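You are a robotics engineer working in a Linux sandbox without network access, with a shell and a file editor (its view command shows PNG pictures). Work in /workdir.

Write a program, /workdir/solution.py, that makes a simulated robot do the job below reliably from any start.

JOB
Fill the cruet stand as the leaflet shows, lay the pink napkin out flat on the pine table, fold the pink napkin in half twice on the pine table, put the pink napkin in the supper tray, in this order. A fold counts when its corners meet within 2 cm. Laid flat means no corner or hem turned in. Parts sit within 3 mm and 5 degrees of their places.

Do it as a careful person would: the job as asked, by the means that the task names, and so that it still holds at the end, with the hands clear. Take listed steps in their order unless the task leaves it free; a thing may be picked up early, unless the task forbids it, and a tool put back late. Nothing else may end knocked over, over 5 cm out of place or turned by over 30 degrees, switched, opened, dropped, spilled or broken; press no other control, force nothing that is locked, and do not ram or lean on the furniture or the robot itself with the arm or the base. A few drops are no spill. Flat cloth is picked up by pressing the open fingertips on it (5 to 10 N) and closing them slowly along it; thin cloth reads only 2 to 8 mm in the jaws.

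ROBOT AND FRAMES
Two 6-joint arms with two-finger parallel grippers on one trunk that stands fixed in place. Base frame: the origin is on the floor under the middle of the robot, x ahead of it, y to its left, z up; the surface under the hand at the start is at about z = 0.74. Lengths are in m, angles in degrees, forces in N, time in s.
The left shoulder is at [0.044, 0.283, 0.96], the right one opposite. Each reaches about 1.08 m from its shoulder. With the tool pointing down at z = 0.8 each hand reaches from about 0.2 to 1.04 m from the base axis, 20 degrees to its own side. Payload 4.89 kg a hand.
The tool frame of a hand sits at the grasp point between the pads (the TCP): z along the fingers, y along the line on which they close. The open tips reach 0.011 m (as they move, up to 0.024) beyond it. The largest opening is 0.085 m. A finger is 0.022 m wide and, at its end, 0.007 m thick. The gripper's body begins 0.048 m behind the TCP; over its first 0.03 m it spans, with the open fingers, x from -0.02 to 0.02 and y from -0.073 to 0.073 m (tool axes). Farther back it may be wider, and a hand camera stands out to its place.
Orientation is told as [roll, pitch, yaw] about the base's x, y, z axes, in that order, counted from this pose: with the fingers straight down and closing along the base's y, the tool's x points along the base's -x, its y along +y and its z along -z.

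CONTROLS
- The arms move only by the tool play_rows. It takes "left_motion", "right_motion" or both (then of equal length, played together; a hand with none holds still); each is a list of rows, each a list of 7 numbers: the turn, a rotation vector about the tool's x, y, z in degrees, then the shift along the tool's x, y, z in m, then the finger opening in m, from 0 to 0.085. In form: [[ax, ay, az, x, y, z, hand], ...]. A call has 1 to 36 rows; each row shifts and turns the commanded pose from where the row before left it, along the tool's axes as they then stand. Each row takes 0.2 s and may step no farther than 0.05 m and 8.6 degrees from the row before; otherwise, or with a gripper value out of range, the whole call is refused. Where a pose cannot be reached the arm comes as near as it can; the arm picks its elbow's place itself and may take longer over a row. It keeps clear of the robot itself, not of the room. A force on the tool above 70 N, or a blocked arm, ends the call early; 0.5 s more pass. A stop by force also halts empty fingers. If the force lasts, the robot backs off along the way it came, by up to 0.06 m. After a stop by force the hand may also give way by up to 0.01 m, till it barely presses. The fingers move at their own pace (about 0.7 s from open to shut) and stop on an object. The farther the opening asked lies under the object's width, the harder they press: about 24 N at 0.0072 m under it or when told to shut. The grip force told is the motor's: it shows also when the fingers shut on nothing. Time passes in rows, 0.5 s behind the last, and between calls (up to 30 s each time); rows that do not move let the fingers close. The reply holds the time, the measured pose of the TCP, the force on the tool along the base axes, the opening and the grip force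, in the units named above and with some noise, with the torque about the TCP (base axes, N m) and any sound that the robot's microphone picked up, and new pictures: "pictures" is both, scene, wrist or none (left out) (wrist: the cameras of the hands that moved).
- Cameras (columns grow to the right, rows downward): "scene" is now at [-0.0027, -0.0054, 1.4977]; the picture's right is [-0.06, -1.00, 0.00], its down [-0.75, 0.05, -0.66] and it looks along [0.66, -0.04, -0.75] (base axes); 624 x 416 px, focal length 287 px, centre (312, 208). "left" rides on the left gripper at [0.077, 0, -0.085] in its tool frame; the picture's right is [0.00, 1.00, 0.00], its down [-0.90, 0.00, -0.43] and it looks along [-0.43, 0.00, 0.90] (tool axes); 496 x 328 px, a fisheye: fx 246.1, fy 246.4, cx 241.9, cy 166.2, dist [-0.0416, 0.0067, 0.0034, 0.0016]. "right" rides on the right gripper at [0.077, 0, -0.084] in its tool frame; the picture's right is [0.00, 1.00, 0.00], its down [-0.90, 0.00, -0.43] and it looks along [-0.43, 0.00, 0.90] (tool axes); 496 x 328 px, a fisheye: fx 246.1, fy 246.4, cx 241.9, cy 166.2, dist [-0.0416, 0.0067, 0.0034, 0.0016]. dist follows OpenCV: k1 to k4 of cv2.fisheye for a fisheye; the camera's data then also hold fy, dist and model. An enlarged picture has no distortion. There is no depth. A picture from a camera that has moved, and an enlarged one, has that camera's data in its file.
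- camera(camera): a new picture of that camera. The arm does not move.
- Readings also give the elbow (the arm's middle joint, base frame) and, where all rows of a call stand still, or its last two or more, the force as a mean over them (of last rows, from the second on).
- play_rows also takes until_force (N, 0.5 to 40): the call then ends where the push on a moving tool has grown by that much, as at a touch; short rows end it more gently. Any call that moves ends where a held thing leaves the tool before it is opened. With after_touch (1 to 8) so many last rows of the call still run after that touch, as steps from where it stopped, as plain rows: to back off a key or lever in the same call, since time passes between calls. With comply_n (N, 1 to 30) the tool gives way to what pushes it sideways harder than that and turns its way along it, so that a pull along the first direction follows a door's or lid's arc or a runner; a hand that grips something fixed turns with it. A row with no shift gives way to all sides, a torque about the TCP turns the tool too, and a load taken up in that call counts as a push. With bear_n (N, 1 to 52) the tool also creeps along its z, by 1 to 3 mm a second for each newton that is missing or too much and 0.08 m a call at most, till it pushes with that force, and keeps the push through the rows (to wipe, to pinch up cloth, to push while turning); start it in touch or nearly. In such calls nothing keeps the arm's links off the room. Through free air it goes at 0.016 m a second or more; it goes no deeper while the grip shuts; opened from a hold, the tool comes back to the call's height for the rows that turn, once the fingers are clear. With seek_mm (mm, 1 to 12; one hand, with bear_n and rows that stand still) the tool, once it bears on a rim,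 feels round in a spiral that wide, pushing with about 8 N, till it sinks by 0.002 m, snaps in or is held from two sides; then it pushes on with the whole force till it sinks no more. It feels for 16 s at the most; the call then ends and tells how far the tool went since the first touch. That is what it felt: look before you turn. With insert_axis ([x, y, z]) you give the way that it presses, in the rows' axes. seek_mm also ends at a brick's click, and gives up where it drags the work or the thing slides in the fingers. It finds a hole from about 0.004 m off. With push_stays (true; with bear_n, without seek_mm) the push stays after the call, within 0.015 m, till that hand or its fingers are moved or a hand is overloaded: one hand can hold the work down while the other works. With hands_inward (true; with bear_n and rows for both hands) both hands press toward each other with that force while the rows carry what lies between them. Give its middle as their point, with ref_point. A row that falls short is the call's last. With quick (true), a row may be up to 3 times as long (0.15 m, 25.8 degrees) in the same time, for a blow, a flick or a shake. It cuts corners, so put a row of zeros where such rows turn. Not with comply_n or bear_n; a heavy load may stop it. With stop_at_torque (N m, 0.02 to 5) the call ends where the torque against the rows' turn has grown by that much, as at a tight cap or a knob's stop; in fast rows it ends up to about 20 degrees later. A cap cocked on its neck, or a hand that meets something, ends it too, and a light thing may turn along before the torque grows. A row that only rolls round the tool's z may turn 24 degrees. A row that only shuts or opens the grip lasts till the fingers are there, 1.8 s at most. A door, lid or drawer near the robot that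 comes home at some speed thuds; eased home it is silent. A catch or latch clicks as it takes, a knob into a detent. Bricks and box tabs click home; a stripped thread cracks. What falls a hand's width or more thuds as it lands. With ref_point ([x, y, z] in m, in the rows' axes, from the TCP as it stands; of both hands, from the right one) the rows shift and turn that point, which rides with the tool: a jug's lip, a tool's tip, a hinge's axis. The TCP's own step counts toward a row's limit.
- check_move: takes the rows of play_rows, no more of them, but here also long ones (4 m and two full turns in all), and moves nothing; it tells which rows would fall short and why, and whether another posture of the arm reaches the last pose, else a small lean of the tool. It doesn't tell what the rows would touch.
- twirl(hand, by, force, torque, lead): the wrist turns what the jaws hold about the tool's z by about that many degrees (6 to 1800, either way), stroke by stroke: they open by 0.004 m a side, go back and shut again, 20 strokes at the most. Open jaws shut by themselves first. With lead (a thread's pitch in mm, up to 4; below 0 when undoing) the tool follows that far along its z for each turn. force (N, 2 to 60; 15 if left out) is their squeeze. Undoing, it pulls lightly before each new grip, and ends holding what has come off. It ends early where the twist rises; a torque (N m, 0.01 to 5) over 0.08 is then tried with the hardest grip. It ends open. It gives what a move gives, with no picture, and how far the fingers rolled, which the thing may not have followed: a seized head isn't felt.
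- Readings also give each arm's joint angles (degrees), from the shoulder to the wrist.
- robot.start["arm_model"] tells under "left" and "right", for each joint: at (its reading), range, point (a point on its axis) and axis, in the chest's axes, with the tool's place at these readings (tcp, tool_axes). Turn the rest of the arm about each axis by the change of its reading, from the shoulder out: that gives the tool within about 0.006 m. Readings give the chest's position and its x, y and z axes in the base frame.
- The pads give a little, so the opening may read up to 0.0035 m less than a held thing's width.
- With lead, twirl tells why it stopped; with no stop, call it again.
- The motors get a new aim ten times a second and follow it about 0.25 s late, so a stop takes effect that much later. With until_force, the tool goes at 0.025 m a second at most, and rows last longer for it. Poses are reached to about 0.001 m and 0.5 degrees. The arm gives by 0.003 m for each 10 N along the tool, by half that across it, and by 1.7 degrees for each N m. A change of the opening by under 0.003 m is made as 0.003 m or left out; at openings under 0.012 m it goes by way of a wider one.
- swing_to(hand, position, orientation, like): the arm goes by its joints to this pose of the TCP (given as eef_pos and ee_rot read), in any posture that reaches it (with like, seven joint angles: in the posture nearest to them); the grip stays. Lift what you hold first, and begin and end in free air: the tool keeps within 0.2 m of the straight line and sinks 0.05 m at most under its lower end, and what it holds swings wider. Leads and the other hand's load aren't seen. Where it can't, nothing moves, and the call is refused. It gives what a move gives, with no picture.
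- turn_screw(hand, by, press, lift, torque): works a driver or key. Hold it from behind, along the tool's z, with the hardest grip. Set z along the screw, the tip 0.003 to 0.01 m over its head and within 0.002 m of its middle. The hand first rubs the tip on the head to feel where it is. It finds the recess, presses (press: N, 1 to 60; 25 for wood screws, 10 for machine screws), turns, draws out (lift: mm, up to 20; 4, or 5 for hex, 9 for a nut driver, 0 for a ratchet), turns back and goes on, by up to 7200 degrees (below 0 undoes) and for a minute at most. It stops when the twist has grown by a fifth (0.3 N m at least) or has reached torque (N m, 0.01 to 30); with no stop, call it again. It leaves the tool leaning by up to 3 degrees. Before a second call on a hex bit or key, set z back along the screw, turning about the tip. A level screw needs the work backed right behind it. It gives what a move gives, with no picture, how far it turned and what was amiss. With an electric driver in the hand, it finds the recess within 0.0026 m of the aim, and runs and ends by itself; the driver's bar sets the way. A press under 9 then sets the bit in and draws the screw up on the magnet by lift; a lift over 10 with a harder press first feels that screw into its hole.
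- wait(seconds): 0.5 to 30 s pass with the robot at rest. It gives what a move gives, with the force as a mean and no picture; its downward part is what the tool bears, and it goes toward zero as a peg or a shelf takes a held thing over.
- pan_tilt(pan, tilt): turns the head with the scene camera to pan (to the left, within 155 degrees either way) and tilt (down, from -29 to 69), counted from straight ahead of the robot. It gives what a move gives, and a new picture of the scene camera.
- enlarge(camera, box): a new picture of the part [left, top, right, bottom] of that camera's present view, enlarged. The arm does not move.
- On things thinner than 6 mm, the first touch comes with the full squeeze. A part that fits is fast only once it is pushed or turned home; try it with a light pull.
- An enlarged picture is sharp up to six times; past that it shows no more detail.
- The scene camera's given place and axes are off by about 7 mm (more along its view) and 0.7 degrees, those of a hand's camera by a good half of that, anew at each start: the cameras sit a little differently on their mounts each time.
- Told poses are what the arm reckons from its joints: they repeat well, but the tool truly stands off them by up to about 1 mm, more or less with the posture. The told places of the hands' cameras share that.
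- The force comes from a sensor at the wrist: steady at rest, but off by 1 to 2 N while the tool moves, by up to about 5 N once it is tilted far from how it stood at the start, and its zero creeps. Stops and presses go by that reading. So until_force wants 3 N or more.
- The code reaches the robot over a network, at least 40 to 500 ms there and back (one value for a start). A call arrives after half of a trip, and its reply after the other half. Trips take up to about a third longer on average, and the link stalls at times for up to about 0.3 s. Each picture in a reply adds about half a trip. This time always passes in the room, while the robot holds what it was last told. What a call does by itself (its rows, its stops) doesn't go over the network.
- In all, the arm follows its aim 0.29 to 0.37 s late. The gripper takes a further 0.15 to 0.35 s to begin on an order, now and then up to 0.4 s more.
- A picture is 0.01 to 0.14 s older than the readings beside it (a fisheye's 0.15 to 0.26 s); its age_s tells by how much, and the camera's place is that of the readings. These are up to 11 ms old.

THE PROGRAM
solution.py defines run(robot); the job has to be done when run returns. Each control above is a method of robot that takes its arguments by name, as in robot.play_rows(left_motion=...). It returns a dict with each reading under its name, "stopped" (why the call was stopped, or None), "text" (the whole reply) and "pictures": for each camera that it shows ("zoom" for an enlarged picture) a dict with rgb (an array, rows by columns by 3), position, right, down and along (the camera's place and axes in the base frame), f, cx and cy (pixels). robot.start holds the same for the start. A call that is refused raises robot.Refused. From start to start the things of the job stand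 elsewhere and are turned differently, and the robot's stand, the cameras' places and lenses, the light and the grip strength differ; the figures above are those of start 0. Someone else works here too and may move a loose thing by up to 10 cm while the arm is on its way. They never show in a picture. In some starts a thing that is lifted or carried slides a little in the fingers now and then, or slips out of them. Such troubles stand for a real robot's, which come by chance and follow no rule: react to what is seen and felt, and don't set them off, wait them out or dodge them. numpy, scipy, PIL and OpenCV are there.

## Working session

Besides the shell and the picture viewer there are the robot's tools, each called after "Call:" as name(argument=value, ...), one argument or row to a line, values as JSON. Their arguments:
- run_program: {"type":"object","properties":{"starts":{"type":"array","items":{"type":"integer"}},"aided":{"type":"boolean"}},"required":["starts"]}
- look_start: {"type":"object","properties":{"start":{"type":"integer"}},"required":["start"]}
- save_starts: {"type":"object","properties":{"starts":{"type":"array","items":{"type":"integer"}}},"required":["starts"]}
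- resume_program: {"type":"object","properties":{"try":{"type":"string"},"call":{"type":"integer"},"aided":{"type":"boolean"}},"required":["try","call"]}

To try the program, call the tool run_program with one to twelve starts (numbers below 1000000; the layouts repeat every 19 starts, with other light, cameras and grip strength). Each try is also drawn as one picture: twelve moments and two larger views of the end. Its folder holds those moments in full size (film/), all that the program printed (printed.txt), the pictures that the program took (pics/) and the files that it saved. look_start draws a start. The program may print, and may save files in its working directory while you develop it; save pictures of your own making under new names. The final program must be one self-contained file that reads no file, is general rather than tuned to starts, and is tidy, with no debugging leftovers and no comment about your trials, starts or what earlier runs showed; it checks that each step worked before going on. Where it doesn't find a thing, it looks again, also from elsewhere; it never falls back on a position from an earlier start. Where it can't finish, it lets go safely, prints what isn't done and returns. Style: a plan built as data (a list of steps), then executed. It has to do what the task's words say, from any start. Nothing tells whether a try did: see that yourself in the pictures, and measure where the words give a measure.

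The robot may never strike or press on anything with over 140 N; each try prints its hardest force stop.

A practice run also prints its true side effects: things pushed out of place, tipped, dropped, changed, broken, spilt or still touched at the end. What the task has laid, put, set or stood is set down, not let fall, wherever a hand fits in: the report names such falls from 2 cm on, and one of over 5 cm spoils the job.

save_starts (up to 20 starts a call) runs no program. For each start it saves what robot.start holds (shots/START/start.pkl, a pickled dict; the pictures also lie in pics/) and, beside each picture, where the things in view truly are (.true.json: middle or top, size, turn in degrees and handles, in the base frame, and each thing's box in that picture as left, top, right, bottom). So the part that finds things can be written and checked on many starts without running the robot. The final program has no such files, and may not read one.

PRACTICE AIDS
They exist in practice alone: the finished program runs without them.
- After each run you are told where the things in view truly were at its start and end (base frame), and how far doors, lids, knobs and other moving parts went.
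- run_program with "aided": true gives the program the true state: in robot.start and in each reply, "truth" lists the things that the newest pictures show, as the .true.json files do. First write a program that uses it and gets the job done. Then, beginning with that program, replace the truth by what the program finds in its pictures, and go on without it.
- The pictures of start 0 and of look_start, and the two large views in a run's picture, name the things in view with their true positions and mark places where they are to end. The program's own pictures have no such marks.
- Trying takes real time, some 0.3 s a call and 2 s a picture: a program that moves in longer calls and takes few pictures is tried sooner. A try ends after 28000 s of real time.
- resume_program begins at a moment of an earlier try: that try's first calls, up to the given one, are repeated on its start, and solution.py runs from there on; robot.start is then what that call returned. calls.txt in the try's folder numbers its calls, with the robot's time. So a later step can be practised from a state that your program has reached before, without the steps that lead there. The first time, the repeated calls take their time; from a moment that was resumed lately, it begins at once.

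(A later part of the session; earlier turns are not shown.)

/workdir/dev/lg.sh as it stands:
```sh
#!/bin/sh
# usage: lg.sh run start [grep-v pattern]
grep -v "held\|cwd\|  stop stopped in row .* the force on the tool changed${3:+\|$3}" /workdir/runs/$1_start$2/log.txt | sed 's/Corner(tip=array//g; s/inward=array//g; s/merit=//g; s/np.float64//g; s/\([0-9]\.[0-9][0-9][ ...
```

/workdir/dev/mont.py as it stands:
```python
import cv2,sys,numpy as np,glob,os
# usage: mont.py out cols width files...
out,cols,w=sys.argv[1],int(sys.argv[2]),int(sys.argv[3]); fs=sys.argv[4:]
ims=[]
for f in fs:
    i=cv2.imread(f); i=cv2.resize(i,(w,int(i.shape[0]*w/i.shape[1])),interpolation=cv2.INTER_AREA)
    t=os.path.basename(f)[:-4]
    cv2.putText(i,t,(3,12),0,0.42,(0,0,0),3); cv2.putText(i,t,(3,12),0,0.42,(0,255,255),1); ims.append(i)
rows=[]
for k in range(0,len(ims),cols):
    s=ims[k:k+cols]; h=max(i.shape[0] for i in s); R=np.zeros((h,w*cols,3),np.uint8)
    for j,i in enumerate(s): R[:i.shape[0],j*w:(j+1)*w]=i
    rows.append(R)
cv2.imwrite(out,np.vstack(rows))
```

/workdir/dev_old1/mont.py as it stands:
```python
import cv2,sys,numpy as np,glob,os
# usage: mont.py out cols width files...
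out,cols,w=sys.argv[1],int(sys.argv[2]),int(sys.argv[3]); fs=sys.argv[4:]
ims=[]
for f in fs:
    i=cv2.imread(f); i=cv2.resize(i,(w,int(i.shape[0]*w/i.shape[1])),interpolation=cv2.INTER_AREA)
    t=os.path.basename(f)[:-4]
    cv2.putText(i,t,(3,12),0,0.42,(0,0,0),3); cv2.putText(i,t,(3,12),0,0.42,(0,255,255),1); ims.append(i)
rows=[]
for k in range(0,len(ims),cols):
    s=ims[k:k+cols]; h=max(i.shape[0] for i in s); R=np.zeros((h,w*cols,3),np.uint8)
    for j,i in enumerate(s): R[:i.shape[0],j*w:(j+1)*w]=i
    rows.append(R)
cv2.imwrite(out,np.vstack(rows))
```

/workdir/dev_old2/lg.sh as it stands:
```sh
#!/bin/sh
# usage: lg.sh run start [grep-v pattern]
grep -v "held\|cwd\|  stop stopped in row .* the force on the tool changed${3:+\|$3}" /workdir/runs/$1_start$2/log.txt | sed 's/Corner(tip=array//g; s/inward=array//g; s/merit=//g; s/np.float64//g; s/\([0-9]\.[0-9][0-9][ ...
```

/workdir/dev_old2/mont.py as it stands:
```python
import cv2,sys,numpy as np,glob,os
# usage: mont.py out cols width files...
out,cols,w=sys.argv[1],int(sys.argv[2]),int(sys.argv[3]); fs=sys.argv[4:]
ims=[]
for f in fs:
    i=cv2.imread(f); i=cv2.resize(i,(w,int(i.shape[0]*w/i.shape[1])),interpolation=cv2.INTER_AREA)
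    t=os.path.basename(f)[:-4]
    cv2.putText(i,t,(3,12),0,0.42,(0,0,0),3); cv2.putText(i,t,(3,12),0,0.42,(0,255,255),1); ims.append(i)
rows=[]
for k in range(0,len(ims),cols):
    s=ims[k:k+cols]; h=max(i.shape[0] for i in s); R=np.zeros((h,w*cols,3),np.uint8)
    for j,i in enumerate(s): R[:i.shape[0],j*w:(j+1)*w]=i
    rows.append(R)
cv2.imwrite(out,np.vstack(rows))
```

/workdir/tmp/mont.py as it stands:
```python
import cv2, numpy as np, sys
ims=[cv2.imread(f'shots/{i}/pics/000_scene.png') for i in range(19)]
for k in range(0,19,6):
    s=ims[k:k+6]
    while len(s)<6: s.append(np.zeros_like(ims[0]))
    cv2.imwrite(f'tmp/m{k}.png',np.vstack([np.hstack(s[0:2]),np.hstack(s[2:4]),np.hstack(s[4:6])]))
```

```bash
cd /workdir; python3 dev/mont.py tmp/m.png 4 480 runs/042_start0/k270_cloth.jpg runs/042_start0/k304_cloth.jpg runs/042_start7/k275_cloth.jpg runs/042_start7/k309_cloth.jpg
```

```text
(no output)
```

View /workdir/tmp/m.png

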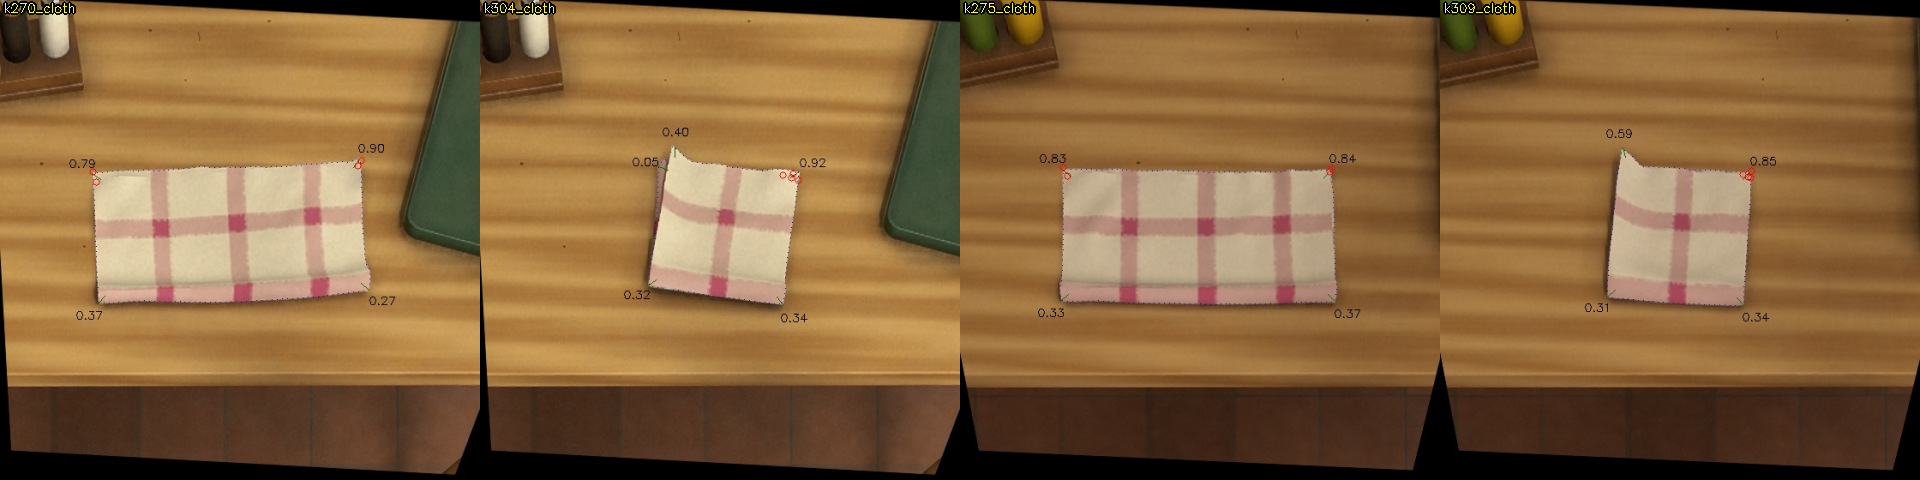

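```bash
cd /workdir; W=200 dev/lg.sh 042 5 "corner seen\|grip \|CLOTH" | cut -c1-190 | awk 'NR<=75'
```

```text
[0 0s] STEP look over the table
[23 103s] STEP set the salt pot in its place
[25 113s] look salt pot [0.527 0.038 0.74  ] 0.964
[34 140s] review salt pot [ 0.883 -0.909 -0.883] 0.918
[35 142s] hole salt pot [0.736 0.301  0.748 ] 256.9 0.903
[38 152s] review salt pot [ 0.710 -0.985  -0.801] 0.917
[39 154s] hole salt pot [0.736 0.301 0.748 ] 256.9 0.895
[42 166s] down salt pot stopped in row 11 (left hand): the force on the tool changed by as much as was asked; the commanded pose now lies on the row's line,as far along as the tool got [0.00
[47 177s] seated salt pot [-0.000  0.001   0.    ] 0.961
[47 177s] STEP set the pepper pot in its place
[49 183s] look pepper pot [0.401 0.215 0.74  ] 0.938
[58 212s] review pepper pot [-0.000 -1.003 -1.025] 0.732
[59 214s] hole pepper pot [0.726 0.257 0.748 ] 256.9 0.838
[62 222s] review pepper pot [ 0.257 -1.338 -1.065] 0.639
[63 225s] hole pepper pot [0.726 0.257 0.748 ] 257.5 0.754
[66 234s] down pepper pot stopped in row 10 (left hand): the force on the tool changed by as much as was asked; the commanded pose now lies on the row's line,as far along as the tool got [ 0
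[71 246s] seated pepper pot [-0.000 -0.000  0.    ] 0.859
[71 246s] STEP set the vinegar bottle in its place
[73 252s] look vinegar bottle [0.543 0.418 0.74  ] 0.909
[82 277s] review vinegar bottle [-0.668  1.521 -0.252] 0.920
[83 281s] hole vinegar bottle [0.715 0.210 0.748 ] 256.9 0.890
[86 290s] review vinegar bottle [-0.253  0.612 -0.414] 0.880
[87 293s] hole vinegar bottle [0.715 0.210 0.748 ] 256.9 0.903
[90 304s] down vinegar bottle stopped in row 10 (left hand): the force on the tool changed by as much as was asked; the commanded pose now lies on the row's line,as far along as the tool got
[95 316s] seated vinegar bottle [-0.000 -0.000  0.    ] 0.907
[95 316s] STEP set the oil bottle in its place
[97 323s] look oil bottle [0.736 0.413 0.74  ] 0.979
[106 350s] review oil bottle [ 1.243 -0.143  0.321] 0.389
[107 353s] hole oil bottle [0.704 0.161 0.748 ] 257 0.827
[110 364s] review oil bottle [0.374 1.207 0.334] 0.543
[111 367s] hole oil bottle [0.704 0.161 0.748 ] 257.1 0.849
[114 376s] down oil bottle stopped in row 5 (left hand): the force on the tool changed by as much as was asked; the commanded pose now lies on the row's line,as far along as the tool got [-0
[119 387s] seated oil bottle [ 0.001 -0.001  0.    ] 0.953
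[119 387s] STEP set the mustard pot in its place
[121 393s] look mustard pot [0.598 0.203 0.74  ] 0.947
[130 423s] review mustard pot [-0.609  0.854 -0.376] 0.958
[131 425s] hole mustard pot [0.692 0.112  0.748 ] 257 0.922
[134 432s] review mustard pot [-0.539  0.737 -0.363] 0.931
[135 435s] hole mustard pot [0.692 0.111 0.748 ] 257.2 0.934
[138 446s] down mustard pot stopped in row 11 (left hand): the force on the tool changed by as much as was asked; the commanded pose now lies on the row's line,as far along as the tool got [
[143 457s] seated mustard pot [-0.000 -0.000  0.    ] 0.935
[143 457s] STEP set the mustard lid in its place
[145 463s] look mustard lid [0.479 0.257 0.74  ] 1
[150 480s] PRINT set the mustard lid in its place: the fingers did not close on the mustard lid
[157 496s] STEP set the mustard lid in its place
[157 496s] PRINT set the mustard lid in its place: the mustard lid or the stand is not in sight
[164 515s] STEP make room for the napkin
[167 525s]   bed Frame(centre=array([ 0.349,-0.020]),yaw=(0.071)) 0.06 [0. 0.]
[167 525s] STEP lay the napkin out flat
[176 549s]   shape? 0 [0.168 0.208  0.119 0.188] 0.030 [0.7,0.55,0.07,0.39]
[176 549s]   pair ([ 0.390,-0.104]),([ 0.932,-0.360]),0.696) ([ 0.483,-0.245]),([0.608,0.793]),0.546) 2.203
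[183 582s]   pinch left 0.042 0.002
[192 644s]   pinch right 0.042 0.001
[201 709s]   pinch right 0.048 0.001
[203 737s]   taut 0.188
[205 767s]   lean 20
[210 782s]   shape? 0 [0.310 0.246  0.291 0.255 ] 0.012 [0.81,0.87,0.17,0.25]
[210 782s]   pair ([0.416,0.123]),([ 0.739,-0.673]),0.813) ([ 0.428,-0.186]),([0.720,0.693]),0.872) 4.466
[219 810s]   TRUE slid [[329,133,-6],[333,-174,-10],[541,-113,1],[546,90,1]] gaps [307,325,221,217,339,203] top 0.769 tips [[367,101,56],[368,-142,56]]
[226 833s]   TRUE scooped -30 [[341,131,23],[340,-171,23],[541,-113,1],[547,90,1]] gaps [302,316,211,210,334,203] top 0.768 tips [[351,101,6],[352,-145,6]]
[228 851s]   taut 0.256
[230 883s] PRINT lay the napkin out flat: the left hand fell short
[238 912s] STEP lay the napkin out flat
[241 920s]   shape? 0 [0.304 0.313 0.312 0.311] 0.007 [0.49,0.86,0.9,0.8]
[241 920s] STEP fold the napkin in half
[244 926s]   shape? 0 [0.304 0.314  0.313  0.311] 0.007 [0.49,0.87,0.9,0.8]
[253 954s]   TRUE slid [[646,142,1],[649,-171,3],[339,-173,-12],[331,133,-3]] gaps [313,440,315,310,440,306] top 0.745 tips [[367,97,57],[367,-138,57]]
[260 978s]   TRUE scooped -30 [[641,143,1],[644,-172,3],[334,-170,19],[340,130,26]] gaps [315,439,302,310,429,300] top 0.766 tips [[351,106,7],[352,-145,7]]
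[262 983s]   bites [0.032 0.030]
[269 1028s]   lean 45 gaps [ 0.    -0.001]
[270 1032s]   TRUE landed [[586,143,1],[589,-171,3],[561,-155,39],[566,136,30]] gaps [314,301,36,48,309,291] top 0.779 tips [[551,112,16],[558,-139,16]]
[275 1050s]   shape? 1 [0.320 0.155 0.314 0.154] 0.003 [0.29,0.35,0.93,0.87]
[275 1050s] STEP fold the napkin in half again
[278 1056s]   shape? 1 [0.320 0.155 0.314 0.154] 0.003 [0.29,0.35,0.93,0.86]
[287 1107s]   TRUE turned [[644,-101,1],[331,-101,-5],[335,-93,10],[639,-89,2]] gaps [313,309,13,17,308,304] top 0.755 tips [[605,-20,56],[368,-20,57]]
```

View /workdir/runs/042_start5/film.png

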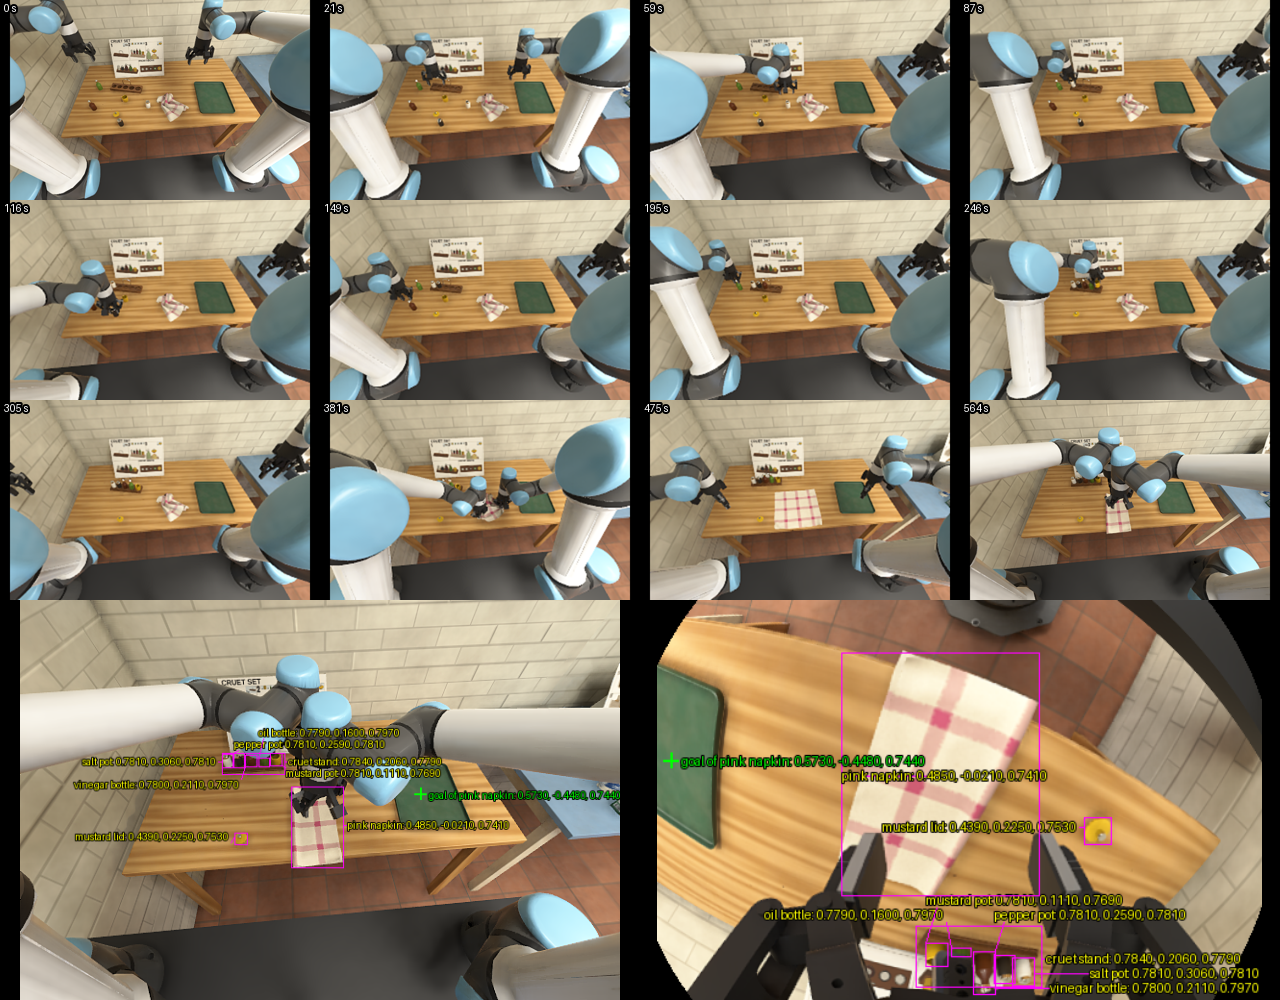

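```bash
cd /workdir; W=260 dev/lg.sh 042 5 "corner seen\|CLOTH" | tail -22; grep -n "grip mustard lid" runs/042_start5/log.txt; awk '($1>=143 && $1<=152) || ($1>=229 && $1<=233) || $1>=287' runs/042_start5/moves.txt | cut -c1-330
```

```text
Traceback (most recent call last):
  File "solution.py",line 1873,in run
    try: _run(_Spy(robot))
         ~~~~^^^^^^^^^^^^^
  File "solution.py",line 1835,in run
    scene.look_over()
    ~~~~~~~~~~~~~~~^^
  File "solution.py",line 983,in look_over
    self.park()
    ~~~~~~~~~^^
  File "solution.py",line 937,in park
    self.travel({hand: Pose(places[hand],tool_axes()) for hand in away})
    ~~~~~~~~~~~^^^^^^^^^^^^^^^^^^^^^^^^^^^^^^^^^^^^^^^^^^^^^^^^^^^^^^^^^^
  File "solution.py",line 922,in travel
    self.rig.go(paths,rest=2)
    ~~~~~~~~~~~^^^^^^^^^^^^^^^
  File "solution.py",line 365,in go
    raise Trouble(stopped)
<run_path>.Trouble: the left hand fell short

[292 1119s] END
60:[150 480s sim278] grip mustard lid 0 27.4
clock: 1.0
left_eef_pos: [0.6386, 0.3589, 1.0739]
left_ee_rot: [0.0, 0.0, 0.0]
left_contact_force: [0.1, -0.3, 0.0]
left_mean force: [0.0, -0.07, -0.07]
left_moment: [0.04, 0.02, 0.0]
left_gripper_width: 0.0851
left_grip_force: 0.0
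left_joint angles: [-7.3, 10.7, 0.0, 88.3, 99.0, 90.0, -7.3]
left_elbow: [0.139, 0.423, 1.378]
right_eef_pos: [0.6004, -0.2717, 1.0411]
right_ee_rot: [0.0, 0.0, 0.0]
right_contact_force: [-0.1, 0.1, -0.3]
right_mean force: [0.02, 0.03, -0.04]
right_moment: [-0.01, -0.01, 0.0]
right_gripper_width: 0.0851
right_grip_force: 0.0
right_joint angles: [1.5, 8.7, 0.0, 95.6, 104.3, 90.0, 1.5]
right_elbow: [0.1242, -0.4108, 1.38]
left joints allow a turn about the tool's z of: [160.0, -180.0]
right joints allow a turn about the tool's z of: [170.0, -170.0]
chest position: [0.0, 0.0002, 0.9601]
chest axes: [[1.0, 0.0, 0.0], [0.0, 1.0, 0.0], [0.0, 0.0, 1.0]]
head pan, tilt: [-5.4, 51.8]
['stopped', 'text', 'clock', 'left_eef_pos', 'left_ee_rot', 'left_contact_force', 'left_mean force', 'left_moment', 'left_gripper_width', 'left_grip_force', 'left_joint angles', 'left_elbow', 'right_eef_pos', 'right_ee_rot', 'right_contact_force', 'right_mean force', 'right_moment', 'right_gripper_width', 'right_grip_force', 'ri
143 t262.1 enlarge camera=left box=[186, 85, 300, 199]  
144 t266.1 play_rows left_motion=10 L [0.479, 0.2544, 0.8947] [-0.3, 0.3, 0.1] F[0.1, -0.1, -0.3] w0.0699 g0.1 
145 t266.1 enlarge camera=left box=[195, 96, 289, 184]  
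146 t268.9 play_rows left_motion=1 L [0.479, 0.2576, 0.8948] [0.2, -0.3, 0.1] F[0.3, -0.3, -0.3] w0.034 g0.1 
147 t270.1 play_rows left_motion=1 L [0.4793, 0.2573, 0.8704] [0.2, -0.3, 0.1] F[0.0, -0.1, -0.1] w0.034 g0.1 
148 t275.0 play_rows left_motion=2 until_force=4 L [0.48, 0.2573, 0.7775] [0.2, -0.3, 0.1] F[0.4, 0.2, 0.1] w0.034 g0.1 
149 t276.9 play_rows left_motion=1 L [0.48, 0.2573, 0.7775] [0.2, -0.3, 0.1] F[0.4, 0.1, 0.2] w0.0 g26.8 
150 t278.2 play_rows left_motion=1 L [0.48, 0.2573, 0.7775] [0.2, -0.3, 0.1] F[0.2, 0.2, 0.4] w0.0 g27.4 
151 t280.4 play_rows left_motion=1 right_motion=1 L [0.4793, 0.2575, 0.7777] [0.2, -0.3, 0.1] F[0.0, -0.1, -0.1] w0.0607 g0.1 R [0.3998, -0.5393, 1.1003] [0.1, 0.0, -0.2] F[0.3, 0.4, -0.1] w0.0605 g0.2 
152 t282.0 play_rows left_motion=3 right_motion=3 L [0.4789, 0.2574, 0.8118] [0.2, -0.3, 0.1] F[0.0, -0.1, -0.5] w0.0607 g0.0 R [0.3998, -0.5392, 1.1339] [0.1, -0.1, -0.2] F[0.8, 0.0, -0.7] w0.0605 g0.0 
229 t443.6 play_rows left_motion=10 right_motion=10 L [0.3281, 0.1088, 0.895] [0.0, -0.1, -89.9] F[0.1, 0.1, 0.4] w0.0016 g34.7 R [0.3296, -0.1494, 0.895] [0.0, 0.0, 90.1] F[-0.2, 0.9, -0.2] w0.0016 g35.0 
230 t448.9 play_rows left_motion=17 right_motion=17 L [0.6693, 0.109, 0.7878] [-37.1, 0.1, -89.8] F[-11.0, -0.1, 33.9] w0.0016 g34.6 R [0.6702, -0.1488, 0.7745] [39.9, 0.1, 90.3] F[0.4, -1.4, -1.3] w0.0016 g34.9 
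231 t450.9 play_rows left_motion=1 right_motion=1 L [0.6708, 0.1085, 0.791] [-34.7, 0.6, -89.4] F[-11.7, 0.9, 42.1] w0.0584 g0.0 R [0.6703, -0.1487, 0.7754] [39.8, 0.1, 90.3] F[1.7, -2.7, 1.7] w0.0607 g0.1 
232 t452.8 play_rows left_motion=3 right_motion=3 L [0.6908, 0.1109, 0.8013] [-39.9, 0.2, -89.8] F[0.4, -0.6, 2.1] w0.06 g0.0 R [0.6923, -0.1483, 0.7999] [40.0, 0.0, 90.3] F[0.5, -1.3, -1.0] w0.0605 g0.1 
233 t455.2 play_rows left_motion=2 right_motion=2 L [0.6899, 0.1087, 0.8141] [-37.4, 0.0, -89.8] F[0.9, -0.1, 0.2] w0.0605 g0.0 R [0.6921, -0.1492, 0.8006] [40.0, 0.0, 90.3] F[1.0, -0.4, -0.8] w0.0605 g0.1 
287 t553.9 enlarge camera=scene box=[200, 100, 460, 300]  
288 t556.7 play_rows left_motion=17 right_motion=17 L [0.466, -0.0038, 0.8171] [0.2, 0.4, -89.9] F[3.4, 1.2, -8.9] w0.0839 g0.1 R [0.3652, -0.0344, 0.8254] [0.0, -1.0, 22.7] F[-3.6, -0.9, 8.2] w0.0851 g0.0 
289 t558.6 play_rows left_motion=1 right_motion=1 L [0.4676, -0.005, 0.8206] [0.0, 0.2, -90.1] F[0.4, 0.1, -2.7] w0.06 g0.1 R [0.3648, -0.0351, 0.8221] [0.0, -0.1, 22.3] F[-0.8, 0.1, 1.8] w0.06 g0.0 
290 t560.5 play_rows left_motion=3 right_motion=3 L [0.4675, -0.0048, 0.854] [0.0, 0.3, -90.1] F[0.2, 0.3, -3.0] w0.06 g0.1 R [0.365, -0.0354, 0.8558] [0.0, 0.0, 22.2] F[-0.1, -1.2, 2.0] w0.06 g0.1 
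291 t561.7 play_rows left_motion=2 right_motion=2 L [0.4675, -0.0035, 0.8703] [1.3, 0.2, -90.0] F[4.9, -1.1, -24.3] w0.058 g0.2 R [0.3664, -0.0328, 0.8674] [0.1, -2.5, 22.5] F[-5.7, 1.3, 23.4] w0.06 g0.0 
292 t563.5 play_rows left_motion=20 right_motion=20 L [0.4714, -0.0012, 0.995] [4.0, 0.6, -89.9] F[9.9, -1.2, -58.6] w0.0552 g0.2 R [0.372, -0.0282, 0.9843] [0.7, -6.2, 22.7] F[-8.9, 1.0, 57.2] w0.06 g0.0 
```

```bash
cd /workdir; W=170 dev/lg.sh 042 16 "corner seen\|CLOTH\|TRUE\|  pair" | sed 's/stopped in row.*got//' | awk 'NR<=64'
```

```text
[0 0s] STEP look over the table
[23 93s] STEP set the salt pot in its place
[25 101s] look salt pot [0.541 0.224 0.74  ] 0.973
[30 113s] grip salt pot 0.031 32.7
[34 123s] review salt pot [ 1.188 -1.637 -0.836] 0.915
[35 124s] hole salt pot [0.531 0.054 0.748 ] 20.17 0.769
[38 130s] review salt pot [ 1.051 -1.724  -0.862 ] 0.879
[39 131s] hole salt pot [0.532  0.054 0.748 ] 20.17 0.804
[42 140s] down salt pot stopped in row 11 (left hand): the force on the tool changed by as much as was asked; the commanded pose now lies on the row's line,as far along a
[47 149s] seated salt pot [-0.000 -0.000  0.    ] 0.910
[47 149s] STEP set the pepper pot in its place
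[49 154s] look pepper pot [0.655 0.424 0.74  ] 0.929
[54 166s] grip pepper pot 0.031 32.9
[58 177s] review pepper pot [ 0.485 -2.383 -0.635] 0.639
[59 179s] hole pepper pot [0.574 0.070 0.748 ] 20.35 0.871
[62 185s] review pepper pot [ 0.969 -2.431 -0.984] 0.597
[63 186s] hole pepper pot [0.574 0.069 0.748 ] 19.41 0.603
[66 197s] down pepper pot stopped in row 11 (left hand): the force on the tool changed by as much as was asked; the commanded pose now lies on the row's line,as far along
[71 204s] seated pepper pot [0.000 0.000 0.    ] 0.743
[71 204s] STEP set the vinegar bottle in its place
[73 208s] look vinegar bottle [0.692 0.357 0.74  ] 0.923
[78 216s] grip vinegar bottle 0.018 32.3
[82 229s] review vinegar bottle [ 0.839  0.032 -0.091] 0.880
[83 230s] hole vinegar bottle [0.619 0.085 0.748 ] 20.46 0.776
[86 236s] review vinegar bottle [0.704  0.682 0.768] 0.581
[87 237s] hole vinegar bottle [0.619 0.085 0.748 ] 20.48 0.802
[90 246s] down vinegar bottle stopped in row 11 (left hand): the force on the tool changed by as much as was asked; the commanded pose now lies on the row's line,as far a
[95 254s] seated vinegar bottle [-0.001  0.000  0.    ] 0.879
[95 254s] STEP set the oil bottle in its place
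[97 260s] look oil bottle [0.660 0.260 0.74  ] 0.986
[102 271s] grip oil bottle 0.018 32.3
[106 281s] review oil bottle [ 0.749 -0.284 -0.360] 0.925
[107 283s] hole oil bottle [0.665 0.103 0.748 ] 20.05 0.980
[110 289s] review oil bottle [ 1.197 -1.010 -0.562] 0.907
[111 290s] hole oil bottle [0.665 0.103 0.748 ] 20.06 0.933
[114 300s] down oil bottle stopped in row 11 (left hand): the force on the tool changed by as much as was asked; the commanded pose now lies on the row's line,as far alon
[119 309s] seated oil bottle [-0.000 -0.000  0.    ] 0.935
[119 309s] STEP set the mustard pot in its place
[121 314s] look mustard pot [0.844 0.389 0.74  ] 0.938
[126 329s] grip mustard pot 0.039 32.6
[130 340s] review mustard pot [ 0.32   -0.311 -0.470] 0.959
[131 342s] hole mustard pot [0.713 0.121 0.748 ] 19.77 0.907
[134 348s] review mustard pot [ 0.461 -0.155 -0.495] 0.986
[135 349s] hole mustard pot [0.713 0.121 0.748 ] 19.78 0.851
[138 361s] down mustard pot stopped in row 11 (left hand): the force on the tool changed by as much as was asked; the commanded pose now lies on the row's line,as far alo
[143 371s] seated mustard pot [-0.000  0.000  0.    ] 0.935
[143 371s] STEP set the mustard lid in its place
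[145 375s] look mustard lid [0.828 0.190 0.74  ] 0.983
[150 388s] grip mustard lid 0.013 32.7
[154 399s] review mustard lid [ 0.600 -1.708  1.257] 0.857
[155 400s] hole mustard lid [0.712 0.121 0.784 ] 19.78 0.966
[158 406s] review mustard lid [ 0.488 -1.687  1.607] 0.852
[159 407s] hole mustard lid [0.712 0.121 0.784 ] 19.78 0.953
[162 417s] down mustard lid stopped in row 8 (left hand): the force on the tool changed by as much as was asked; the commanded pose now lies on the row's line,as far alon
[167 424s] seated mustard lid [-0.000 -0.000  0.    ] 0.966
[167 424s] STEP make room for the napkin
[172 435s]   bed Frame(centre=array([ 0.399,-0.000]),yaw=(0.103)) 0.06 [0. 0.]
[172 435s] STEP lay the napkin out flat
[175 445s]   shape? 0 [0.184 0.153 0.141  0.197] 0.034 [0.8,0.49,0.58,0.0]
[182 481s]   pinch right 0.042 0.002
[191 557s]   pinch left 0.042 0.001
[193 580s]   taut 0.223
[195 614s] PRINT lay the napkin out flat: the left hand fell short
[203 640s] STEP lay the napkin out flat
```

View /workdir/runs/042_start16/film.png

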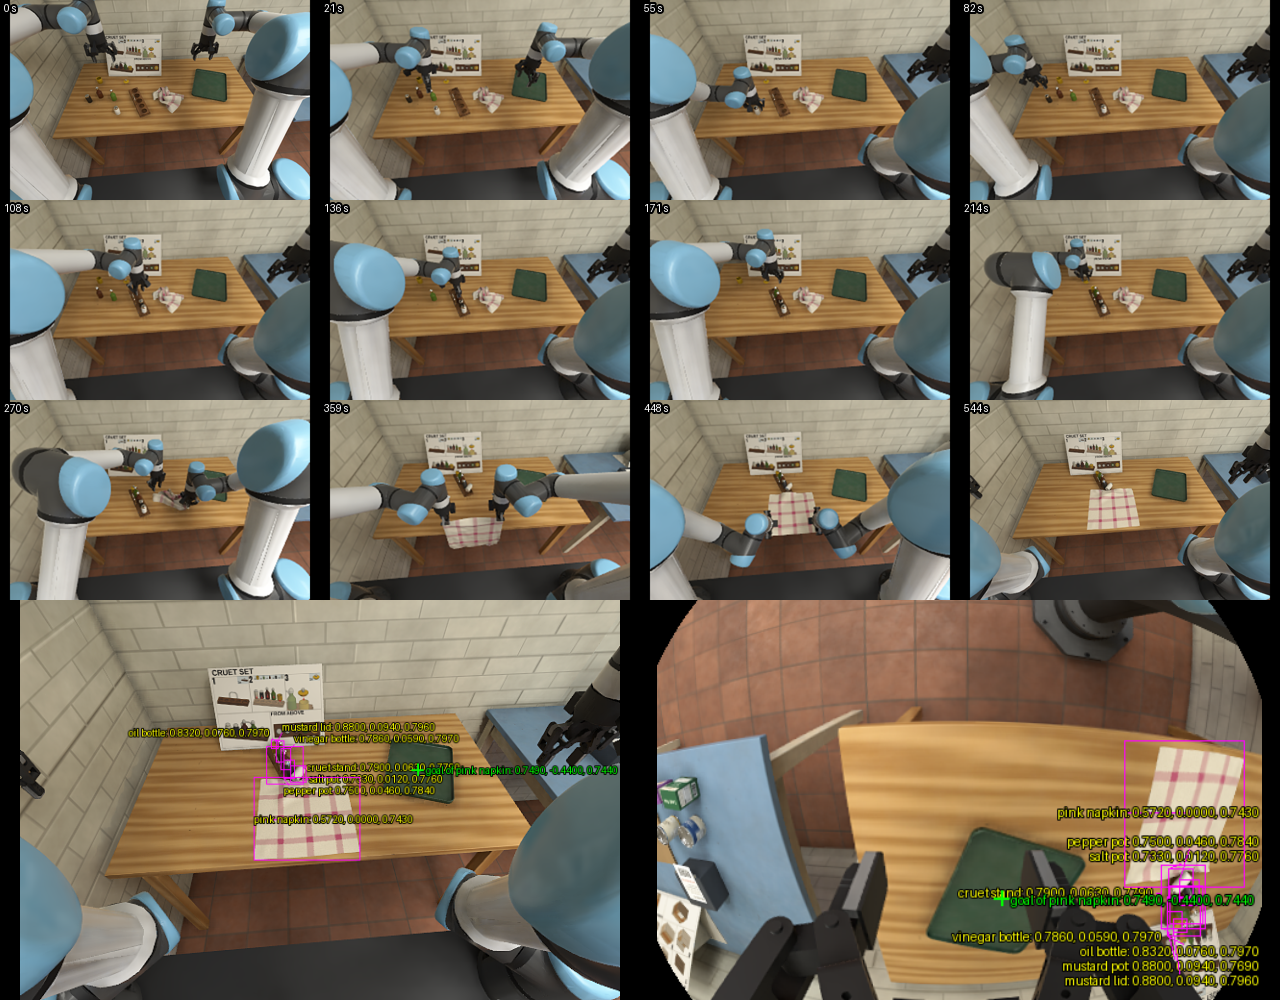

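```bash
cd /workdir; W=210 dev/lg.sh 042 1 "corner seen\|look \|grip \|review\|hole \|down \|seated" | sed 's/stopped in row.*got//' | tail -n +8| cut -c1-200; cat dev/dv.py
```

```text
[172 443s]   bed Frame(centre=array([ 0.449,-0.01  ]),yaw=(0.044)) 0.06 [0. 0.]
[172 443s] STEP lay the napkin out flat
[175 450s] CLOTH area 0.321 open 0.26 top 0.798 [[666,43,1],[752,-42,1],[634,-139,1],[548,-72,1]] gaps [121,185,165,153,206,109]
[175 450s]   shape? 0 [0.217 0.158 0.192 0.130] 0.032 [0.0,0.84,0.3,0.47]
[175 450s]   pair ([0.663,0.045]),([0.951,0.308]),0.462) ([ 0.546,-0.074]),([0.993 ,0.118]),0.838) 2.138
[182 481s]   pinch right 0.042 0.001
[184 490s] CLOTH area 0.214 open 0.3 top 0.798 [[660,50,0],[750,-41,1],[646,-187,1],[566,-169,16]] gaps [128,237,239,179,225,83]
[191 540s]   pinch left 0.042 0.009
[193 558s]   taut 0.232
[195 588s]   lean 20
[200 600s] CLOTH area 0.895 open 0.79 top 0.766 [[740,145,4],[522,131,14],[529,-176,1],[731,-135,1]] gaps [219,384,280,307,339,206]
[200 600s]   shape? 0 [0.307 0.266 0.301 0.263] 0.017 [0.33,0.89,0.58,0.43]
[200 600s]   pair ([0.523,0.130]),([ 0.742,-0.670]),0.333) ([ 0.528,-0.177]),([0.644,0.764]),0.893) 2.461
[207 636s]   pinch right 0.042 0
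[216 669s]   pinch right 0.048 0.001
[218 678s] CLOTH area 0.524 open 0.73 top 0.789 [[715,105,8],[500,109,14],[504,-152,29],[661,-179,1]] gaps [215,333,289,261,330,162]
[225 724s]   pinch left 0.042 0.001
[227 740s]   taut 0.213
[229 768s]   lean 20
[234 780s] CLOTH area 0.870 open 0.78 top 0.77 [[531,155,1],[738,103,1],[726,-130,2],[527,-157,1]] gaps [213,345,312,233,335,201]
[234 780s]   shape? 0 [0.311 0.256 0.298 0.260] 0.019 [0.75,0.82,0.48,0.26]
[234 780s]   pair ([0.531,0.153]),([ 0.678,-0.734]),0.754) ([ 0.526 ,-0.157]),([0.748,0.663]),0.819) 4.331
[243 804s]   TRUE slid [[432,146,-11],[637,102,1],[630,-139,3],[432,-166,-8]] gaps [210,347,312,241,338,200] top 0.768 tips [[467,112,57],[467,-131,56]]
[250 824s]   TRUE scooped -30 [[436,139,31],[633,103,1],[625,-141,4],[440,-163,26]] gaps [202,339,302,244,330,188] top 0.771 tips [[451,114,7],[451,-137,7]]
[252 842s]   taut 0.257
[254 867s]   lean 30
[259 882s] CLOTH area 1.1 open 1 top 0.752 [[782,143,10],[468,143,10],[466,-160,12],[779,-166,1]] gaps [314,438,309,303,439,313]
[259 882s]   shape? 0 [0.305 0.307 0.31   0.318] 0.011 [0.45,0.65,0.61,0.52]
[259 882s]   pair ([0.788,0.143]),([-0.852 ,-0.523]),0.516) ([ 0.778,-0.166]),([-0.685, 0.727]),0.607) 3.112
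[266 912s]   pinch right 0.042 0.001
[268 916s] CLOTH area 1.096 open 0.96 top 0.787 [[791,146,11],[483,109,10],[518,-195,12],[799,-132,15]] gaps [310,437,278,306,397,288]
[275 953s]   pinch left 0.042 0.001
[277 969s]   taut 0.240
[279 991s]   lean 20
[284 1001s] CLOTH area 1.068 open 0.96 top 0.754 [[772,145,1],[480,139,9],[483,-167,10],[789,-145,1]] gaps [292,425,290,306,420,307]
[284 1001s]   shape? 0 [0.308 0.296 0.290 0.287] 0.017 [0.47,0.71,0.25,0.48]
[284 1001s] PRINT lay the napkin out flat: the napkin does not lie flat
[291 1012s] STEP lay the napkin out flat
[294 1018s] CLOTH area 1.068 open 0.96 top 0.754 [[772,145,1],[480,139,9],[483,-167,10],[789,-145,1]] gaps [292,425,290,306,420,307]
[294 1018s]   shape? 0 [0.308 0.296 0.290 0.287] 0.017 [0.56,0.73,0.22,0.47]
[294 1018s]   pair ([0.482 ,0.138]),([ 0.696,-0.717]),0.555) ([ 0.488,-0.169]),([0.601,0.798]),0.729) 4.012
[303 1041s]   TRUE slid [[734,147,2],[429,144,0],[430,-163,3],[742,-151,1]] gaps [305,434,298,307,430,312] top 0.752 tips [[467,109,57],[466,-129,56]]
[310 1063s]   TRUE scooped -30 [[732,147,2],[440,143,27],[443,-160,30],[739,-152,1]] gaps [293,423,299,303,421,298] top 0.77 tips [[451,118,7],[452,-132,8]]
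[312 1084s]   taut 0.255
[314 1113s]   lean 30
[319 1128s] CLOTH area 1.097 open 0.98 top 0.75 [[471,145,1],[782,142,1],[778,-168,1],[465,-159,1]] gaps [311,438,304,310,437,313]
[319 1128s]   shape? 0 [0.302 0.312 0.307 0.312] 0.008 [0.71,0.84,0.81,0.55]
[319 1128s] STEP fold the napkin in half
[322 1132s] CLOTH area 1.097 open 0.98 top 0.75 [[471,145,1],[782,142,1],[778,-168,1],[465,-159,1]] gaps [311,438,304,310,437,313]
[322 1133s]   shape? 0 [0.302 0.313  0.308 0.312] 0.008 [0.69,0.83,0.79,0.55]
[331 1159s]   TRUE slid [[433,142,-12],[741,146,1],[744,-163,1],[431,-162,-7]] gaps [308,436,304,309,437,313] top 0.746 tips [[467,106,57],[466,-126,56]]
[338 1183s]   TRUE scooped -30 [[438,134,30],[740,146,1],[741,-166,1],[439,-160,28]] gaps [304,427,294,312,430,303] top 0.77 tips [[451,111,7],[451,-136,7]]
[340 1186s]   bites [0.013 0.013]
[347 1226s]   lean 38 gaps [-0.023  0.007]
[348 1227s]   TRUE landed [[689,133,37],[698,141,1],[693,-169,1],[686,-160,36]] gaps [38,304,293,310,303,37] top 0.777 tips [[672,110,16],[671,-135,16]]
[355 1270s]   lean 38 gaps [0.     0.007]
[356 1271s]   TRUE landed [[665,132,37],[700,142,1],[700,-168,1],[692,-161,36]] gaps [51,304,294,310,305,37] top 0.777 tips [[648,110,16],[677,-137,17]]
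[363 1308s]   lean 38 gaps [-0.028  0.007 ]
[364 1309s]   TRUE landed [[665,132,38],[697,143,1],[707,-169,1],[700,-160,36]] gaps [50,306,294,312,305,37] top 0.778 tips [[648,109,16],[685,-136,16]]
[370 1330s] CLOTH area 0.549 open 0.5 top 0.762 [[568,140,22],[698,143,1],[707,-168,1],[622,-159,2]] gaps [132,339,304,311,311,85]
[370 1330s]   shape? 1 [0.32   0.148 0.308 0.157] 0.006 [0.52,0.59,0.82,0.57]
[370 1330s] STEP fold the napkin in half again
[373 1334s] CLOTH area 0.549 open 0.5 top 0.762 [[568,140,22],[698,143,1],[707,-168,1],[622,-159,2]] gaps [132,339,304,311,311,85]
[373 1334s]   shape? 1 [0.319 0.148 0.309 0.157] 0.006 [0.52,0.59,0.77,0.58]
[382 1379s]   TRUE turned [[742,41,22],[743,-89,1],[439,-93,-13],[440,-6,0]] gaps [132,333,306,304,314,88] top 0.762 tips [[702,-9,55],[467,-10,56]]
[383 1381s] PRINT fold the napkin in half again: the left hand fell short
[386 1385s]   stop stopped in row 1 (left hand): the arm was blocked (arm near the other arm); the commanded pose is now the measured one []
[390 1394s] STEP fold the napkin in half again
[393 1399s] CLOTH area 0.554 open 0.51 top 0.762 [[742,41,22],[743,-89,1],[439,-93,-13],[440,-6,0]] gaps [132,333,306,304,314,88]
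[393 1399s]   shape? 1 [0.152 0.31   0.160 0.327] 0.009 [0.64,0.8,0.85,0.57]
[396 1405s] PRINT fold the napkin in half again: the napkin is not where it was
[403 1416s] END
import sys,glob,json,time,os,pickle
for f in sorted(glob.glob('/workdir/dev/p[0-9]_*.py')): exec(compile(open(f).read(),f,'exec'))
np.set_printoptions(precision=4,suppress=True,linewidth=160)
def load(f):
    p=json.load(open(f[:-3]+'json')); p['rgb']=cv2.imread(f)[...,::-1].copy(); return p
def save(f,rgb): cv2.imwrite(f,np.clip(rgb,0,255).astype(np.uint8)[...,::-1])
def things(f):
    t=json.load(open(f)); t=t['things'] if isinstance(t,dict) else t
    d={}
    for x in t: d.setdefault(x['name'],{}).update(x)
    return d
def note(*a): print(*a)
def keep(name,rgb): save(f'/workdir/tmp/{name}.png',rgb)
def draw_cloth(view,c,extra=()):
    im=np.ascontiguousarray(view.from_above(c.grid,0.002)[0]); px=lambda p:tuple(np.round(c.grid.pixels(p)).astype(int))
    for p in c.outline[::4]: cv2.circle(im,px(p),0,(0,0,255),-1)
    for k in c.corners: cv2.line(im,px(k.tip),px(k.tip+0.02*k.inward),(0,120,0),1)
    for p in extra: cv2.circle(im,px(np.array(p)),3,(255,0,0),1)
    im=np.ascontiguousarray(im[::-1,::-1]); H,W=im.shape[:2]
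    for k in c.corners: x,y=px(k.tip-0.012*k.inward); cv2.putText(im,f'{k.merit:.2f}',(W-x-15,H-y+4),0,0.45,(0,0,0),1,cv2.LINE_AA)
    return im
```

```bash
cd /workdir; W=210 dev/lg.sh 042 12 "look \|grip \|review\|hole \|down \|seated\|set the" | sed 's/stopped in row.*got//' | cut -c1-200 | head -40
```

```text
[107 296s] STEP make room for the napkin
[110 306s]   bed Frame(centre=array([0.449,0.010]),yaw=(-0.154)) 0.042 [-0.000 -0.06  ]
[123 345s] STEP make room for the napkin
[126 356s]   bed Frame(centre=array([0.449,0.010]),yaw=(-0.154)) 0.039 [0. 0.]
[126 356s] STEP lay the napkin out flat
[129 367s] CLOTH area 0.316 open 0.26 top 0.801 [[674,115,1],[702,1,1],[546,-39,1],[516,92,3]] gaps [117,200,160,161,207,134]
[129 367s]   shape? 0 [0.175 0.211 0.113 0.160] 0.030 [0.75,0.22,0.1,0.09]
[129 367s]   pair ([0.515,0.097]),([ 0.445,-0.895]),0.749) ([ 0.572,-0.068]),([-0.064, 0.997]),0.222) 1.882
[131 374s]   corner seen-expected [0,-4] true-expected [[1,-6,3]]
[136 408s]   pinch left 0.042 0.002
[138 421s] CLOTH area 0.257 open 0.33 top 0.803 [[681,123,1],[700,3,1],[512,-4,1],[525,161,19]] gaps [121,211,162,188,236,166]
[140 439s]   corner seen-expected [1,-5] true-expected [[-5,25,1]]
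[145 474s]   pinch right 0.042 0.001
[147 495s]   taut 0.162
[149 532s]   lean 20
[154 552s] CLOTH area 0.615 open 0.54 top 0.774 [[689,119,1],[508,-59,1],[731,-71,5],[742,98,18]] gaps [254,195,59,223,282,170]
[154 552s]   shape? 0 [0.171 0.260 0.261 0.210] 0.034 [0.0,0.84,0.12,0.23]
[154 552s]   pair ([ 0.507,-0.053]),([0.904,0.426 ]),0.840) ([ 0.761,-0.111]),([-0.403, 0.914]),0.116) 1.36
[156 558s]   corner seen-expected [1,-5] true-expected [[0,-5,1]]
[161 583s]   pinch left 0.042 0.002
[163 595s] CLOTH area 0.202 open 0.38 top 0.782 [[689,119,1],[621,66,12],[710,-65,3],[739,97,19]] gaps [87,185,58,159,122,165]
[165 609s]   corner seen-expected None true-expected []
[165 609s] PRINT lay the napkin out flat: the napkin's corner is not where it was
[172 626s] STEP lay the napkin out flat
[175 634s] CLOTH area 0.439 open 0.41 top 0.775 [[689,119,1],[609,58,6],[709,-65,3],[739,97,19]] gaps [101,185,58,159,136,166]
[175 634s]   shape? 0 [0.200 0.098 0.25   0.224] 0.033 [0.23,0.0,0.04,0.21]
[175 634s]   pair ([0.567 ,0.108]),([ 0.923,-0.383]),0.225) ([ 0.749,-0.100]),([-0.708, 0.706 ]),0.043) 0.858
[177 640s]   corner seen-expected [-5,-19] true-expected []
[182 675s]   pinch left 0.042 0.002
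[184 686s] CLOTH area 0.275 open 0.35 top 0.788 [[734,129,1],[666,119,22],[684,-39,3],[769,97,19]] gaps [72,175,51,160,105,161]
[186 708s]   corner seen-expected None true-expected []
[186 708s] PRINT lay the napkin out flat: the napkin's corner is not where it was
[193 728s] END
```

```bash
cd /workdir; for d in runs/*; do if grep -q "seated\|grip " $d/log.txt 2>/dev/null; then n=$(grep -c "\] grip " $d/log.txt); echo "$(basename $d):$n"; fi; done | tr '\n' ' '; echo; grep -l "left the tool" runs/*/moves.txt | wc -l; for f in runs/*/moves.txt; do grep -H "left the tool" $f | grep -v "w0.00" | grep -v "right_motion" | cut -c1-200 ; done | head -20; ls runs/042_start7; grep -h "not where it was\|did not close\|met something" runs/*/log.txt | sed 's/^\[[^]]*\]//' | sort | uniq -c
```

```text
007_start0:6 007_start1:6 007_start6:6 042_start0:6 042_start1:6 042_start16:6 042_start5:6 042_start7:7 
13
runs/007_start1/moves.txt:37 t57.6 play_rows left_motion=5 L [0.8195, 0.2012, 0.909] [0.0, 0.0, 0.0] F[0.0, 0.0, -0.2] w0.0 g30.1 stopped in row 5 (left hand): the held thing left the tool; the comman
runs/016_start40/moves.txt:204 t448.8 play_rows left_motion=2 L [0.7134, 0.2098, 0.7806] [-2.4, 0.5, -16.4] F[0.1, 0.1, -0.5] w0.0 g17.1 stopped in row 2 (left hand): the held thing left the tool; the
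runs/042_start7/moves.txt:128 t179.5 play_rows left_motion=5 L [0.7519, 0.11, 0.8968] [-0.1, 0.2, 0.3] F[0.4, -0.1, -0.7] w0.0 g12.9 stopped in row 5 (left hand): the held thing left the tool; the com
calls.txt
film
film.png
k191_cloth.jpg
k193_corner.jpg
k200_cloth.jpg
k202_corner.jpg
k216_cloth.jpg
k218_corner.jpg
k219_corner.jpg
k227_corner.jpg
k228_corner.jpg
k241_cloth.jpg
k244_cloth.jpg
k246_corner.jpg
k247_corner.jpg
k255_corner.jpg
k256_corner.jpg
k265_corner.jpg
k266_corner.jpg
k268_corner.jpg
k269_corner.jpg
k275_cloth.jpg
k278_cloth.jpg
k280_corner.jpg
k281_corner.jpg
k289_corner.jpg
k290_corner.jpg
k299_corner.jpg
k300_corner.jpg
k302_corner.jpg
k303_corner.jpg
k309_cloth.jpg
k317_cloth.jpg
log.txt
moves.txt
pics
printed.txt
solution.py
state.pkl
truth.json
      1  PRINT fold the napkin in half again: the napkin is not where it was
      2  PRINT lay the napkin out flat: the napkin's corner is not where it was
      1  PRINT set the mustard lid in its place: the fingers did not close on the mustard lid
      2  PRINT set the salt pot in its place: the salt pot is not where it was
     12  TROUBLE the napkin's corner is not where it was
```

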